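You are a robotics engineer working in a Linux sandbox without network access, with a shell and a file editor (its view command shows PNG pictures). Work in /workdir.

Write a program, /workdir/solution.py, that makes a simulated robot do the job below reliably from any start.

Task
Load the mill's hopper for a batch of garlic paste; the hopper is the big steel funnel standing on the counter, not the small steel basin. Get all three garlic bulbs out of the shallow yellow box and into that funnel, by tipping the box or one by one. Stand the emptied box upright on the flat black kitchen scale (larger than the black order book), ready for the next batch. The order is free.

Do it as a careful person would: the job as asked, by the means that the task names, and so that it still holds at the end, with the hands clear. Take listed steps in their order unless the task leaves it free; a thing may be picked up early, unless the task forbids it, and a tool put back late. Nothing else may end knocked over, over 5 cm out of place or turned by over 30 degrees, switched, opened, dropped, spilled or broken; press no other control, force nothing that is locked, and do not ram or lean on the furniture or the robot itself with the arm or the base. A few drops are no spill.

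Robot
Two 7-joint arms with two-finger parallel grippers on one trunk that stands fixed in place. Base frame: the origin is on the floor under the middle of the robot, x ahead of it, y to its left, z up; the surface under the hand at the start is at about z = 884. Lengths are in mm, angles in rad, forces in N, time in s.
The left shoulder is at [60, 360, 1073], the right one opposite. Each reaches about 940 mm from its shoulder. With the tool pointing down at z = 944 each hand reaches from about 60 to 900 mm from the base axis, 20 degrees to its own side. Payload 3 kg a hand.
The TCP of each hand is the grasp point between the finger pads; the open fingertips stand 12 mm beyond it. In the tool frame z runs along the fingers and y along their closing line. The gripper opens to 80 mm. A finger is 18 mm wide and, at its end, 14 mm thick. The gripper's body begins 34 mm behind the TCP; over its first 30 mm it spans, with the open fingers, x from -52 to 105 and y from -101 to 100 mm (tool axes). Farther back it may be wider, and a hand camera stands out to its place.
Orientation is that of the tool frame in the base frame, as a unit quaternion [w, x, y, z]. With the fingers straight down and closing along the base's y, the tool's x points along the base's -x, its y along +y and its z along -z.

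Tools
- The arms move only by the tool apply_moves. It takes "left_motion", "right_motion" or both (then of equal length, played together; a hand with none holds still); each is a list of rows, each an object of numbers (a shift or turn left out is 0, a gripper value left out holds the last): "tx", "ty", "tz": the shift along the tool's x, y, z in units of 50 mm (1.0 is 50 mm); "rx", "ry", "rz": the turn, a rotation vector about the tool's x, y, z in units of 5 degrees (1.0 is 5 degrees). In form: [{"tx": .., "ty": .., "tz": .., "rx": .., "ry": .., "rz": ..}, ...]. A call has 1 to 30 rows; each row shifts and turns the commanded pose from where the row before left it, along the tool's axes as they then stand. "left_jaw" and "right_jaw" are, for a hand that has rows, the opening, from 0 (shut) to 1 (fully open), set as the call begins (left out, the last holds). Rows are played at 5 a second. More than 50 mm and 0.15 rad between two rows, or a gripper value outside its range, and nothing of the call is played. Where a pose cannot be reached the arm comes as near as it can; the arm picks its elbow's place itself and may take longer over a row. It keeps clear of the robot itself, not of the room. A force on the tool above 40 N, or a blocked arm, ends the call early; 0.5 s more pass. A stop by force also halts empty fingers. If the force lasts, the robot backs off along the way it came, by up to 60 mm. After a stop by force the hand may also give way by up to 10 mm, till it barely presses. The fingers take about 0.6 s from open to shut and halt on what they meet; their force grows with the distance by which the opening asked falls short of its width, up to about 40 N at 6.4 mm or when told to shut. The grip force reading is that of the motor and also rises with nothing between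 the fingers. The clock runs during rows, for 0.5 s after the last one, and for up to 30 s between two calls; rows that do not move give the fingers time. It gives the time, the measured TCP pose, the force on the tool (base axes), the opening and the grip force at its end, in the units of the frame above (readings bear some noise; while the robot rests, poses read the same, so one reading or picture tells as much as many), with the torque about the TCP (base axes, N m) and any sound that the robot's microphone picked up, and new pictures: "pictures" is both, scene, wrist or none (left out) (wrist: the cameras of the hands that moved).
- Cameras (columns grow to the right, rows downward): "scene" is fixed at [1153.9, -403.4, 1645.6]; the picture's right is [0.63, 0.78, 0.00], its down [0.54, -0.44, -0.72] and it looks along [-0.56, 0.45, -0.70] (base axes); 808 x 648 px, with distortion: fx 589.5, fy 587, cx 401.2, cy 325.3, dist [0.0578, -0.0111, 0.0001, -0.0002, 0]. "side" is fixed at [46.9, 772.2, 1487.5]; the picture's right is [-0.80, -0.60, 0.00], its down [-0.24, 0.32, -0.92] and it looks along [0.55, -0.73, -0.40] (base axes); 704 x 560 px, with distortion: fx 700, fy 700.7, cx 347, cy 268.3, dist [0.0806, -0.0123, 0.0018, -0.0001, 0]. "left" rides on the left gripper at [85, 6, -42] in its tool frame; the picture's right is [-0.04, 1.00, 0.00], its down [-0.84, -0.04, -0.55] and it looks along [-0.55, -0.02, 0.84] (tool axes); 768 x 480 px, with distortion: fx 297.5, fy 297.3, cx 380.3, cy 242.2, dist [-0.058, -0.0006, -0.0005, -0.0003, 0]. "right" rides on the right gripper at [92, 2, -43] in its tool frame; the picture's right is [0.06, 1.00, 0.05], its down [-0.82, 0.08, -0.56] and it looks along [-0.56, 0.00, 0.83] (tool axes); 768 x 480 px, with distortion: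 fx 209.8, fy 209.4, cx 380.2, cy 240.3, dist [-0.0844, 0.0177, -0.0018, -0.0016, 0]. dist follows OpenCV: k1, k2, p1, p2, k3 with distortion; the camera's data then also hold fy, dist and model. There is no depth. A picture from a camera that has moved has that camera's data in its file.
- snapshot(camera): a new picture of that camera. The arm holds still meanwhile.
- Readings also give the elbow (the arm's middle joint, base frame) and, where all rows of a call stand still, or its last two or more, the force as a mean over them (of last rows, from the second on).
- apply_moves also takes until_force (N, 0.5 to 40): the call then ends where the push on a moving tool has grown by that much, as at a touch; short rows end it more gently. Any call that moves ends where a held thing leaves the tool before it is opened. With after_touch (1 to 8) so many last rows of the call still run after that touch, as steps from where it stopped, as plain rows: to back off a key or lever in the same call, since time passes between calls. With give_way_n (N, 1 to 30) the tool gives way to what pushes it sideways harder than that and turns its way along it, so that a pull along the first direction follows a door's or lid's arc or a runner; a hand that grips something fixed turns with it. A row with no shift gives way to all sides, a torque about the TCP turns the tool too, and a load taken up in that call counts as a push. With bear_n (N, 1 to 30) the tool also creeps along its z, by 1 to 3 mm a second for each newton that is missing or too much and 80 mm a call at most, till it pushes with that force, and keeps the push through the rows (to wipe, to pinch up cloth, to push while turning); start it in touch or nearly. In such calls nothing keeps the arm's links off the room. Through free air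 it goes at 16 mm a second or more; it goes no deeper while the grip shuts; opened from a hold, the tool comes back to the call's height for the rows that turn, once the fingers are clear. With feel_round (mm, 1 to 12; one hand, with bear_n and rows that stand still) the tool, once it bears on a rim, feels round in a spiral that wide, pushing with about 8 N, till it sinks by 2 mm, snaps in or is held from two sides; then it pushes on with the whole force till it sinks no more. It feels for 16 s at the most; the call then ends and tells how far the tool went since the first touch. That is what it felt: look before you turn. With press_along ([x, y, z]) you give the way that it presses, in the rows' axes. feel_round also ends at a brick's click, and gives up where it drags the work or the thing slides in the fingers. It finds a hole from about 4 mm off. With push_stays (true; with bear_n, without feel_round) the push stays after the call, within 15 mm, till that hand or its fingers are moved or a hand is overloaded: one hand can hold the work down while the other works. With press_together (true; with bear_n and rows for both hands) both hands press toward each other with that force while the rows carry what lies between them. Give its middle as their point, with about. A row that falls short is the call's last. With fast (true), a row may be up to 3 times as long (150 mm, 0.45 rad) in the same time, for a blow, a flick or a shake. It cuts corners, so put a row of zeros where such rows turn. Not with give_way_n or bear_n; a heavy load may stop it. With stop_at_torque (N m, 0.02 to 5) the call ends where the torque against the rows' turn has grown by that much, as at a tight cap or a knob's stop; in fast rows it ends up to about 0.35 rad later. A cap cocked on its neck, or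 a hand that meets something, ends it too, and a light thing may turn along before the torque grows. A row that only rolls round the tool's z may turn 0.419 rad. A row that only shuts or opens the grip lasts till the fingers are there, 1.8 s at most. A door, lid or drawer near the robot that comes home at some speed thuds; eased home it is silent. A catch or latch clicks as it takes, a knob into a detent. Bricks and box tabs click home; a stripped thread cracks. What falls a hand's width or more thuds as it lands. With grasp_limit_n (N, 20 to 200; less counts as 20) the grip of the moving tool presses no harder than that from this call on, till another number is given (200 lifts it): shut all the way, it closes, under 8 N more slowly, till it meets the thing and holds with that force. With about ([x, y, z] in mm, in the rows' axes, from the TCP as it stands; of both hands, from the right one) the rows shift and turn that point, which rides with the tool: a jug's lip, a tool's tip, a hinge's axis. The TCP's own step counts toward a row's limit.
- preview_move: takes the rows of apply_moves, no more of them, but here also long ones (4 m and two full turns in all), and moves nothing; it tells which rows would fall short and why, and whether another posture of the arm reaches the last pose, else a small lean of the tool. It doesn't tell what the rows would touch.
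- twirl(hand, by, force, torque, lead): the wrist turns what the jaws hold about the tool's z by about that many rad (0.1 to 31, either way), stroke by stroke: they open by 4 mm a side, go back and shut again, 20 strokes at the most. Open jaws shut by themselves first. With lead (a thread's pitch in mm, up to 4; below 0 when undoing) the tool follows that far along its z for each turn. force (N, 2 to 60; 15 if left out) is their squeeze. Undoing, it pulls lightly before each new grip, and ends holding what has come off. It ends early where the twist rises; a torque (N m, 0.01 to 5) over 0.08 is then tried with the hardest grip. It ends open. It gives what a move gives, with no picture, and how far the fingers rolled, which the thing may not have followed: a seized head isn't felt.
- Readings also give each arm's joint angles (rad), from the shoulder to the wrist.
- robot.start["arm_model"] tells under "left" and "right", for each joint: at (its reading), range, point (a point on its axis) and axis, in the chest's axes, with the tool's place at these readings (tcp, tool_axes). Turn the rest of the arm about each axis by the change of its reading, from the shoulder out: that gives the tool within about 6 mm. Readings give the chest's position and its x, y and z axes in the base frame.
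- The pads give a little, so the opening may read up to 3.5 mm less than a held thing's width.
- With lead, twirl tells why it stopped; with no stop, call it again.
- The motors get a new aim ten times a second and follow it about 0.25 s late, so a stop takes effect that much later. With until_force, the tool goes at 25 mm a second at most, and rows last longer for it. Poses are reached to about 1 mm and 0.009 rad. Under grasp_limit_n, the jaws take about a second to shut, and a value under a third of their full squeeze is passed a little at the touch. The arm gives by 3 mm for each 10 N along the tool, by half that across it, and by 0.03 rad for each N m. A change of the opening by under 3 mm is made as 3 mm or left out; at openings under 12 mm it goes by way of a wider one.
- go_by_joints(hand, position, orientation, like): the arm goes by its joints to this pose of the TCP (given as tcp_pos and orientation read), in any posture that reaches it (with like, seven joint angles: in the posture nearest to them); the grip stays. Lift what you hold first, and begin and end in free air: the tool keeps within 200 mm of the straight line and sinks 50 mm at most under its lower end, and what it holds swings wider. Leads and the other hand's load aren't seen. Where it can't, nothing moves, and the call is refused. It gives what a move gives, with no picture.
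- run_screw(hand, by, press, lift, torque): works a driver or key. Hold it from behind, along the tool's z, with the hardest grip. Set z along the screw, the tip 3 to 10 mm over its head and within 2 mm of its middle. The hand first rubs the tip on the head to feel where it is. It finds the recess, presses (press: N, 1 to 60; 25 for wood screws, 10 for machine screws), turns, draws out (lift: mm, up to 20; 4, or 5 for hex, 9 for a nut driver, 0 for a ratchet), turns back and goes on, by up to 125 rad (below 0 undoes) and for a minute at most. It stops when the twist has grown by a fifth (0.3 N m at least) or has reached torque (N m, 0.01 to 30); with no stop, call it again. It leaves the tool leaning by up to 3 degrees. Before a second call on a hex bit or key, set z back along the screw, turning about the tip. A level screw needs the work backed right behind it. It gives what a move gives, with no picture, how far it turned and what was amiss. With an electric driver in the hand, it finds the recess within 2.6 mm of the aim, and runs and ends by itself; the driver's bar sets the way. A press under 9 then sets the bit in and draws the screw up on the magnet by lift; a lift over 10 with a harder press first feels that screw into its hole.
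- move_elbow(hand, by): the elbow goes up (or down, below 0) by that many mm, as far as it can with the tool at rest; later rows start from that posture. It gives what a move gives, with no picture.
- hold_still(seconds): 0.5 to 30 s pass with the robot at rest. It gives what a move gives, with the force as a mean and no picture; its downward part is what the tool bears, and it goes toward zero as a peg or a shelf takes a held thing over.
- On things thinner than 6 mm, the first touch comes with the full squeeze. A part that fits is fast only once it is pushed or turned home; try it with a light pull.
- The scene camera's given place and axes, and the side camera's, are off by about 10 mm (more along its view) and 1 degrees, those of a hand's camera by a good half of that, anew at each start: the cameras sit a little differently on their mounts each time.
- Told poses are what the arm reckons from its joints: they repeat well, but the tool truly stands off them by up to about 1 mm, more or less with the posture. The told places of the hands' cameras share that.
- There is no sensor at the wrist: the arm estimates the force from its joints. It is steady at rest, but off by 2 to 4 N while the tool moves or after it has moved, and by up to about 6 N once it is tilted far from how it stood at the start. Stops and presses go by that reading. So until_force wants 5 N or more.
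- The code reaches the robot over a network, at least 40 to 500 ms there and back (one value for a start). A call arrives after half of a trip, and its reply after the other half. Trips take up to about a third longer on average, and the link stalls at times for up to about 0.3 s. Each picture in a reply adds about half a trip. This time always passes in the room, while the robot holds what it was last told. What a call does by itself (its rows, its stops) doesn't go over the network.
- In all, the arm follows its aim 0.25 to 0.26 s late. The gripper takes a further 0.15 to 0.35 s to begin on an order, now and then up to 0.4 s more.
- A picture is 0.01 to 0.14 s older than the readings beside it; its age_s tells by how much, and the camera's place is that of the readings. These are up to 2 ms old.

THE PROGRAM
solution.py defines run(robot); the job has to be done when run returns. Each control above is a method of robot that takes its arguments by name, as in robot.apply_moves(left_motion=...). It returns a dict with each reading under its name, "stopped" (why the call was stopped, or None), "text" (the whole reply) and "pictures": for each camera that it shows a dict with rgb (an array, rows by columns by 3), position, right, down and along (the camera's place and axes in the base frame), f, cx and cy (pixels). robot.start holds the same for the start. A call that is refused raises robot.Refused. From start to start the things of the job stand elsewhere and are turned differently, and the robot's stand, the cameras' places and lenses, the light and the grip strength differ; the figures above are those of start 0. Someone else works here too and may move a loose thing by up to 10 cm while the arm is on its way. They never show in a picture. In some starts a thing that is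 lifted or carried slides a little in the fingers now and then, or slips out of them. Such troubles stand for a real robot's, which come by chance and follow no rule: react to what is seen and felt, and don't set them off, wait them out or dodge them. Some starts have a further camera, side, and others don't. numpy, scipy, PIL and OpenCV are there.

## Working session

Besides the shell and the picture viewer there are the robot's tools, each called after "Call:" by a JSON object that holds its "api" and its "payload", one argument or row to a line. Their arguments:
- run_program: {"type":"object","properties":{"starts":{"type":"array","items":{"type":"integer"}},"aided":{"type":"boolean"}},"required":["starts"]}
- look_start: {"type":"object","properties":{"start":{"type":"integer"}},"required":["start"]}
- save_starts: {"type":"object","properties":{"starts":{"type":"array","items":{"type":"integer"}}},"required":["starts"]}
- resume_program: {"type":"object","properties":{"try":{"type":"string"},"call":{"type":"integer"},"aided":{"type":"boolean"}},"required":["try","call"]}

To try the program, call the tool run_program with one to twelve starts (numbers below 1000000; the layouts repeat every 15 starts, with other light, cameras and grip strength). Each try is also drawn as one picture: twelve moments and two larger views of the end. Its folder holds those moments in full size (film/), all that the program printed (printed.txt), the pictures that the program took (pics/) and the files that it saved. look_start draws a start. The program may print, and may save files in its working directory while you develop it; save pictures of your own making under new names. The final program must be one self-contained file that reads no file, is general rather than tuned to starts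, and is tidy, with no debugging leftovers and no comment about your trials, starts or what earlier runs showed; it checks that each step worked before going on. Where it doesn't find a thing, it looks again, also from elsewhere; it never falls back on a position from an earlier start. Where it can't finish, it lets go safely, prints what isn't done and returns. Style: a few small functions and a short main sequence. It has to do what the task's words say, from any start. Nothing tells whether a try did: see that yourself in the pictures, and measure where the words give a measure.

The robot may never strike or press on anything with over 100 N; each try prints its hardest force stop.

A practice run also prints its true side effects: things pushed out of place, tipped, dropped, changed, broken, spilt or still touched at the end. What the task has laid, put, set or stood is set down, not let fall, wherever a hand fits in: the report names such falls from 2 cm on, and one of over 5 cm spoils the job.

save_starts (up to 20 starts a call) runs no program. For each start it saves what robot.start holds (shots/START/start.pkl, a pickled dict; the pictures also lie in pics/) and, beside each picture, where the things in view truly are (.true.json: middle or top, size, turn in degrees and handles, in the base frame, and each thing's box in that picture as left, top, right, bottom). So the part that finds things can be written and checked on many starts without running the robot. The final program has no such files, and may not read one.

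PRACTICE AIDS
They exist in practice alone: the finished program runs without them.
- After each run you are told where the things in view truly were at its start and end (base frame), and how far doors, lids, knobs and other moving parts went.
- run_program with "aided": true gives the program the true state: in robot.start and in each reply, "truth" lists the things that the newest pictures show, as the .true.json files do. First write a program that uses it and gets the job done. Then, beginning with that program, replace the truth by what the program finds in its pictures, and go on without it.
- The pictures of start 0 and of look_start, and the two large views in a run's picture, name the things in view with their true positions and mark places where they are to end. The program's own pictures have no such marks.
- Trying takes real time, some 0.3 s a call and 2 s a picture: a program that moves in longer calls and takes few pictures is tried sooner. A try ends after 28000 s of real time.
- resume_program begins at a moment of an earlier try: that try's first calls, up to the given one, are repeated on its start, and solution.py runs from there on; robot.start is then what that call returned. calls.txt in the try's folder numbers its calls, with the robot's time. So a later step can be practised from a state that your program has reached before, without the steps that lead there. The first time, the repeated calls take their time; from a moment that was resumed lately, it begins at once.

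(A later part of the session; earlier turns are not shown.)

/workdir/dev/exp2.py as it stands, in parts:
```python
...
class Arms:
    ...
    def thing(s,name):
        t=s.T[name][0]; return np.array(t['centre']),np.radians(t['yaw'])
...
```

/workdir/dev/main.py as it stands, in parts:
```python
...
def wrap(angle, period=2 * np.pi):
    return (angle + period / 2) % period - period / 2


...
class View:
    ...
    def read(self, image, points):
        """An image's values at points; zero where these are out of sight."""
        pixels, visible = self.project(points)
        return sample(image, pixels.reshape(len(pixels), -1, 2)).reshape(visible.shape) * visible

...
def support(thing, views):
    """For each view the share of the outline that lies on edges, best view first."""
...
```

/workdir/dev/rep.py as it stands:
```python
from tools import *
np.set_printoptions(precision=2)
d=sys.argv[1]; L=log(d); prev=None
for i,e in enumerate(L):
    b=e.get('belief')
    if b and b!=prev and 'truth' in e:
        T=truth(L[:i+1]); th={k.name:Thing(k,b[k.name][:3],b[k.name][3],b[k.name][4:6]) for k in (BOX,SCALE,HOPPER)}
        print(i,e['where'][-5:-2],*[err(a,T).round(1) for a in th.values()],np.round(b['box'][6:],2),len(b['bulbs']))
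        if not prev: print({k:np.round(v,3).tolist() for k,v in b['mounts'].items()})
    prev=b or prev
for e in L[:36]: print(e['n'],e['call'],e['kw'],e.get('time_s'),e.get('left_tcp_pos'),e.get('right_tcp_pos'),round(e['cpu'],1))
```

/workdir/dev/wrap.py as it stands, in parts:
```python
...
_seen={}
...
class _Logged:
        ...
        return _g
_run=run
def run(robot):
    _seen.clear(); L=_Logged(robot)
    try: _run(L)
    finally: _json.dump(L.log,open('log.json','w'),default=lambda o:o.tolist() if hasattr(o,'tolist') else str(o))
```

Call:
{"api": "run_program", "payload": {
  "starts": [0,3],
  "aided": true
}}

```text
start 0: the program ran to its end; ended at 212 s after 127 calls; force stops 0; side effects: none; picture: runs/007_start0/film.png
truly, at the start (base frame, mm): garlic bulb middle [811.0, -181.0, 914.0], turned -93.0 degrees; mill hopper middle [775.0, 333.0, 940.0], turned -166.0 degrees; garlic bulb middle [819.0, -41.0, 914.0], turned -93.0 degrees; garlic bulb middle [815.0, -111.0, 914.0], turned -93.0 degrees; yellow food box middle [815.0, -111.0, 900.0], turned -3.0 degrees; kitchen scale middle [499.0, -88.0, 893.0], turned 101.0 degrees; kitchen scale tare button middle [574.0, -18.0, 903.0], slid to -0.0 (shut 0.0, open 2.0)
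truly, at the end (base frame, mm): garlic bulb middle [743.0, 350.0, 953.0], turned 19.0 degrees; mill hopper middle [775.0, 333.0, 940.0], turned -166.0 degrees; garlic bulb middle [767.0, 332.0, 914.0], turned -23.0 degrees; garlic bulb middle [801.0, 335.0, 941.0], turned -63.0 degrees; yellow food box middle [486.0, -91.0, 918.0], turned 11.0 degrees; kitchen scale middle [499.0, -88.0, 893.0], turned 101.0 degrees; tissue box middle [408.0, 445.0, 928.0], turned -84.0 degrees; tissue box middle [412.0, 582.0, 928.0], turned -85.0 degrees; dish cloth middle [468.0, -599.0, 902.0], its own corners [[474.0, -498.0, 895.0], [499.0, -614.0, 885.0], [433.0, -712.0, 885.0], [404.0, -501.0, 885.0]], 34% lying open; payment notice middle [331.0, 719.0, 933.0], turned -86.0 degrees; dish cloth middle [547.0, -418.0, 903.0], its own corners [[442.0, -377.0, 885.0], [516.0, -418.0, 885.0], [586.0, -408.0, 885.0], [555.0, -328.0, 885.0]], 27% lying open; ballpoint pen middle [551.0, 381.0, 889.0], turned 9.0 degrees; order book cover middle [578.0, 449.0, 893.0], turned to -0.0 degrees (shut 0.0, open 170.0); ballpoint pen middle [542.0, 336.0, 889.0], turned 4.0 degrees; order book middle [578.0, 449.0, 888.0], turned -83.0 degrees
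truly, parts that move: kitchen scale tare button slides from 0 (shut) to 2 (open) mm: -0 at the start, -0 to -0 on the way, -0 at the end; order book cover turns from 0 (shut) to 170 (open) degrees: -0 at the start, -0 to -0 on the way, -0 at the end
Done.

start 3: the program ran to its end; ended at 190 s after 121 calls; force stops 0; side effects: none; picture: runs/007_start3/film.png
truly, at the start (base frame, mm): garlic bulb middle [528.0, 137.0, 906.0], turned 91.0 degrees; mill hopper middle [546.0, -182.0, 932.0], turned 92.0 degrees; garlic bulb middle [530.0, -3.0, 906.0], turned 91.0 degrees; garlic bulb middle [529.0, 67.0, 906.0], turned 91.0 degrees; yellow food box middle [529.0, 67.0, 892.0], turned -179.0 degrees; kitchen scale middle [813.0, 91.0, 885.0], turned -129.0 degrees; ballpoint pen middle [752.0, -150.0, 881.0], turned 86.0 degrees
truly, at the end (base frame, mm): garlic bulb middle [564.0, -205.0, 930.0], turned 90.0 degrees; mill hopper middle [546.0, -182.0, 932.0], turned 92.0 degrees; garlic bulb middle [527.0, -158.0, 951.0], turned 109.0 degrees; yellow food box middle [823.0, 82.0, 910.0], turned 141.0 degrees; kitchen scale middle [813.0, 91.0, 885.0], turned -129.0 degrees; mug middle [616.0, 378.0, 932.0], turned 41.0 degrees; steel basin middle [527.0, -702.0, 907.0], turned 84.0 degrees
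truly, parts that move: kitchen scale tare button slides from 0 (shut) to 2 (open) mm: -0 at the start, -0 to -0 on the way, -0 at the end; top counter drawer slides from 0 (shut) to 460 (open) mm: 0 at the start, 0 to 0 on the way, 0 at the end; order book cover turns from 0 (shut) to 170 (open) degrees: -0 at the start, -0 to -0 on the way, -0 at the end
Done.
```

View /workdir/runs/007_start0/film.png

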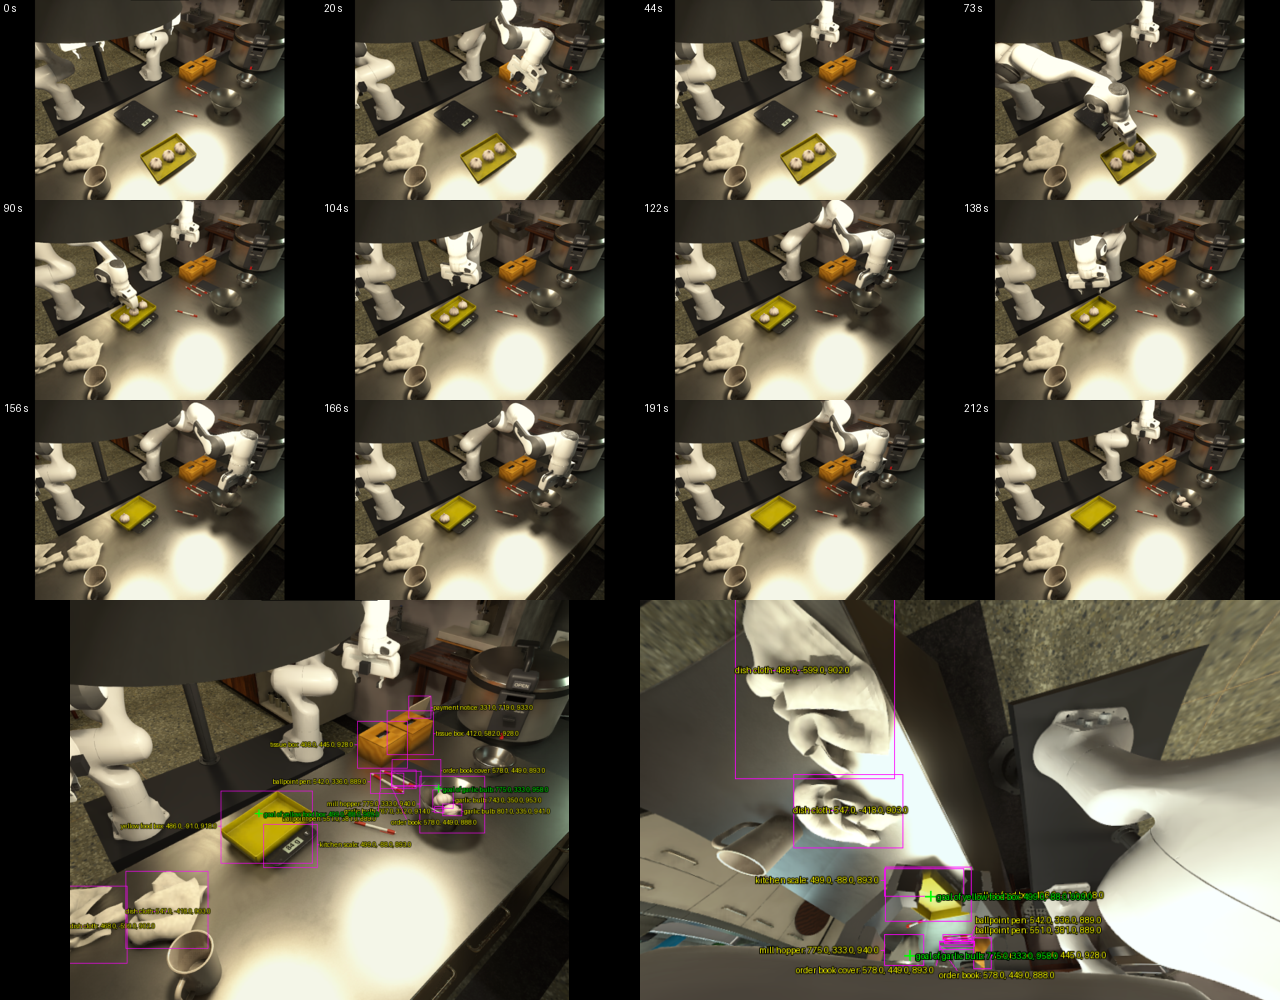

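```bash
cd /workdir/dev && sed -i '$d' rep.py && python rep.py ../runs/007_start0 && python rep.py ../runs/007_start3
```

```text
28 ['place_box', 'approach', 'travel'] [ 0.2 -1.9 -1.8 -0.3  0.8  0.6] [-1.  -1.5 -1.3 -0.5  0.1  0.3] [-0.6  0.4 -0.3  0.   0.2  0.7] [-0. -0.] 3
{'scene': [11.341, 6.422, 25.317, -0.036, 0.022, 0.001], 'right': [-2.62, -0.701, 5.625, -0.003, -0.009, 0.004], 'left': [-9.416, 2.14, 2.215, 0.009, -0.003, -0.003], 'side': [-3.472, -1.947, 2.054, 0.001, -0.004, -0.0]}
38 ['run', 'work', 'place_box'] [-0.2 -1.5 -1.8 -0.3  0.8  0.6] [-1.  -1.5 -1.3 -0.5  0.1  0.3] [-0.6  0.4 -0.3  0.   0.2  0.7] [-0. -0.] 3
39 ['work', 'place_box', 'travel'] [329.8 -20.5 -42.8 -14.3   0.8   0.6] [-1.  -1.5 -1.3 -0.5  0.1  0.3] [-0.6  0.4 -0.3  0.   0.2  0.7] [-0. -0.] 3
44 ['run', 'work', 'place_box'] [329.8 -21.5 -19.8 -14.3   0.8   0.6] [-1.  -1.5 -1.3 -0.5  0.1  0.3] [-0.6  0.4 -0.3  0.   0.2  0.7] [-0. -0.] 3
47 ['place_box', 'inspect_box', 'travel'] [ 0.1 -0.7 -1.3 -0.5  0.8  0.6] [-1.  -1.5 -1.3 -0.5  0.1  0.3] [-0.6  0.4 -0.3  0.   0.2  0.7] [0. 0.] 3
51 ['use', 'visit', 'travel'] [ 1.  -1.2 -1.4 -0.5  0.8  0.6] [-1.  -1.5 -1.3 -0.5  0.1  0.3] [-0.6  0.4 -0.3  0.   0.2  0.7] [-0.  0.] 3
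63 ['work', 'load_bulb', 'travel'] [ 1.  -1.2 -1.4 -0.5  0.8  0.6] [-1.  -1.5 -1.3 -0.5  0.1  0.3] [-0.6  0.4 -0.3  0.   0.2  0.7] [-0.  0.] 3
67 ['run', 'work', 'load_bulb'] [ 1.  -1.2 -1.4 -0.5  0.8  0.6] [-1.  -1.5 -1.3 -0.5  0.1  0.3] [-1.1  0.5 -0.3  0.   0.2  0.7] [-0.  0.] 3
69 ['run', 'work', 'load_bulb'] [ 1.  -1.2 -1.4 -0.5  0.8  0.6] [-1.  -1.5 -1.3 -0.5  0.1  0.3] [-1.1  0.5 -0.3  0.   0.2  0.7] [-0.  0.] 3
72 ['run', 'run', 'work'] [ 1.  -1.2 -1.4 -0.5  0.8  0.6] [-1.  -1.5 -1.3 -0.5  0.1  0.3] [-1.1  0.5 -0.3  0.   0.2  0.7] [-0.  0.] 2
86 ['work', 'load_bulb', 'travel'] [ 1.  -1.2 -1.4 -0.5  0.8  0.6] [-1.  -1.5 -1.3 -0.5  0.1  0.3] [-1.1  0.5 -0.3  0.   0.2  0.7] [-0.  0.] 2
91 ['run', 'work', 'load_bulb'] [ 1.  -1.2 -1.4 -0.5  0.8  0.6] [-1.  -1.5 -1.3 -0.5  0.1  0.3] [-0.8  0.4 -0.3  0.   0.2  0.7] [-0.  0.] 2
93 ['run', 'work', 'load_bulb'] [ 1.  -1.2 -1.4 -0.5  0.8  0.6] [-1.  -1.5 -1.3 -0.5  0.1  0.3] [-0.8  0.4 -0.3  0.   0.2  0.7] [-0.  0.] 2
96 ['run', 'run', 'work'] [ 1.  -1.2 -1.4 -0.5  0.8  0.6] [-1.  -1.5 -1.3 -0.5  0.1  0.3] [-0.8  0.4 -0.3  0.   0.2  0.7] [-0.  0.] 1
110 ['work', 'load_bulb', 'travel'] [ 1.  -1.2 -1.4 -0.5  0.8  0.6] [-1.  -1.5 -1.3 -0.5  0.1  0.3] [-0.8  0.4 -0.3  0.   0.2  0.7] [-0.  0.] 1
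115 ['run', 'work', 'load_bulb'] [ 1.  -1.2 -1.4 -0.5  0.8  0.6] [-1.  -1.5 -1.3 -0.5  0.1  0.3] [ 0.3  0.  -0.3  0.   0.2  0.7] [-0.  0.] 1
117 ['run', 'work', 'load_bulb'] [ 1.  -1.2 -1.4 -0.5  0.8  0.6] [-1.  -1.5 -1.3 -0.5  0.1  0.3] [ 0.3  0.  -0.3  0.   0.2  0.7] [-0.  0.] 1
120 ['run', 'run', 'work'] [ 1.  -1.2 -1.4 -0.5  0.8  0.6] [-1.  -1.5 -1.3 -0.5  0.1  0.3] [ 0.3  0.  -0.3  0.   0.2  0.7] [-0.  0.] 0
127 ['run', 'visit', 'travel'] [ 0.8  0.1 -1.6 -0.3  0.8  0.6] [-1.  -1.5 -1.3 -0.5  0.1  0.3] [ 0.3  0.  -0.3  0.   0.2  0.7] [0.   0.01] 0
28 ['use', 'visit', 'travel'] [-0.6  0.5 -1.  -0.   0.3 -0. ] [-0.1 -0.5 -0.4 -0.2 -0.4 -0.5] [-0.6  0.  -1.4  0.   0.   0.1] [0. 0.] 3
{'scene': [4.062, 1.105, -4.166, 0.018, 0.009, 0.01], 'right': [-3.252, -0.429, -3.527, 0.01, 0.001, -0.007], 'left': [0.802, -2.978, 8.031, 0.001, -0.001, -0.007], 'side': [-1.869, -3.443, -1.415, 0.014, 0.01, -0.006]}
40 ['work', 'load_bulb', 'travel'] [-0.6  0.5 -1.  -0.   0.3 -0. ] [-0.1 -0.5 -0.4 -0.2 -0.4 -0.5] [-0.6  0.  -1.4  0.   0.   0.1] [0. 0.] 3
44 ['run', 'work', 'load_bulb'] [-0.6  0.5 -1.  -0.   0.3 -0. ] [-0.1 -0.5 -0.4 -0.2 -0.4 -0.5] [-0.2 -0.2 -1.4  0.   0.   0.1] [0. 0.] 3
46 ['run', 'work', 'load_bulb'] [-0.6  0.5 -1.  -0.   0.3 -0. ] [-0.1 -0.5 -0.4 -0.2 -0.4 -0.5] [-0.2 -0.2 -1.4  0.   0.   0.1] [0. 0.] 3
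49 ['run', 'run', 'work'] [-0.6  0.5 -1.  -0.   0.3 -0. ] [-0.1 -0.5 -0.4 -0.2 -0.4 -0.5] [-0.2 -0.2 -1.4  0.   0.   0.1] [0. 0.] 2
63 ['work', 'load_bulb', 'travel'] [-0.6  0.5 -1.  -0.   0.3 -0. ] [-0.1 -0.5 -0.4 -0.2 -0.4 -0.5] [-0.2 -0.2 -1.4  0.   0.   0.1] [0. 0.] 2
67 ['run', 'work', 'load_bulb'] [-0.6  0.5 -1.  -0.   0.3 -0. ] [-0.1 -0.5 -0.4 -0.2 -0.4 -0.5] [-0.2 -0.4 -1.4  0.   0.   0.1] [0. 0.] 2
69 ['run', 'work', 'load_bulb'] [-0.6  0.5 -1.  -0.   0.3 -0. ] [-0.1 -0.5 -0.4 -0.2 -0.4 -0.5] [-0.2 -0.4 -1.4  0.   0.   0.1] [0. 0.] 2
72 ['run', 'run', 'work'] [-0.6  0.5 -1.  -0.   0.3 -0. ] [-0.1 -0.5 -0.4 -0.2 -0.4 -0.5] [-0.2 -0.4 -1.4  0.   0.   0.1] [0. 0.] 1
86 ['work', 'load_bulb', 'travel'] [-0.6  0.5 -1.  -0.   0.3 -0. ] [-0.1 -0.5 -0.4 -0.2 -0.4 -0.5] [-0.2 -0.4 -1.4  0.   0.   0.1] [0. 0.] 1
90 ['run', 'work', 'load_bulb'] [-0.6  0.5 -1.  -0.   0.3 -0. ] [-0.1 -0.5 -0.4 -0.2 -0.4 -0.5] [-0.4 -0.4 -1.4  0.   0.   0.1] [0. 0.] 1
92 ['run', 'work', 'load_bulb'] [-0.6  0.5 -1.  -0.   0.3 -0. ] [-0.1 -0.5 -0.4 -0.2 -0.4 -0.5] [-0.4 -0.4 -1.4  0.   0.   0.1] [0. 0.] 1
95 ['run', 'run', 'work'] [-0.6  0.5 -1.  -0.   0.3 -0. ] [-0.1 -0.5 -0.4 -0.2 -0.4 -0.5] [-0.4 -0.4 -1.4  0.   0.   0.1] [0. 0.] 0
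108 ['run', 'work', 'place_box'] [-0.8  0.3 -1.   0.   0.3 -0. ] [-0.1 -0.5 -0.4 -0.2 -0.4 -0.5] [-0.4 -0.4 -1.4  0.   0.   0.1] [ 0. -0.] 0
109 ['work', 'place_box', 'travel'] [-293.8  -14.7  -43.    40.     0.3   -0. ] [-0.1 -0.5 -0.4 -0.2 -0.4 -0.5] [-0.4 -0.4 -1.4  0.   0.   0.1] [ 0. -0.] 0
114 ['run', 'work', 'place_box'] [-293.8  -14.7  -19.    40.     0.3   -0. ] [-0.1 -0.5 -0.4 -0.2 -0.4 -0.5] [-0.4 -0.4 -1.4  0.   0.   0.1] [ 0. -0.] 0
117 ['place_box', 'inspect_box', 'travel'] [-0.7  0.9 -0.4 -0.2  0.3 -0. ] [-0.1 -0.5 -0.4 -0.2 -0.4 -0.5] [-0.4 -0.4 -1.4  0.   0.   0.1] [0. 0.] 0
121 ['run', 'visit', 'travel'] [-1.   0.1 -1.1 -0.4  0.3 -0. ] [-0.1 -0.5 -0.4 -0.2 -0.4 -0.5] [-0.4 -0.4 -1.4  0.   0.   0.1] [-0.   -0.01] 0
```

```bash
cd /workdir && python - <<'E'
s=open('dev/wrap.py').read()
s=s.replace("_run=run\n",'''_follows=[]; _follow=follow; _search=search
def search(*a,**k):
    r=_search(*a,**k); _seen['found']=r; return r
def follow(thing,views):
    r=_follow(thing,views); o=_seen['found'][0]
    _follows.append(dict(n=_seen['L'].n,kind=thing.kind.name,where=_tb.extract_stack()[-2].name,before=thing.values.tolist(),after=r.values.tolist(),other=o.values.tolist(),jumped=r is o,
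        sup=[float(support(r,[v])[0]) for v in views],sup_other=[float(support(o,[v])[0]) for v in views]))
    return r
_run=run
''').replace("L=_Logged(robot)","L=_seen['L']=_Logged(robot)").replace("finally: _json","finally: _json.dump(_follows,open('follow.json','w')); _json")
open('dev/wrap.py','w').write(s)
E
cat dev/main.py dev/wrap.py > solution.py
```

```text
(no output)
```

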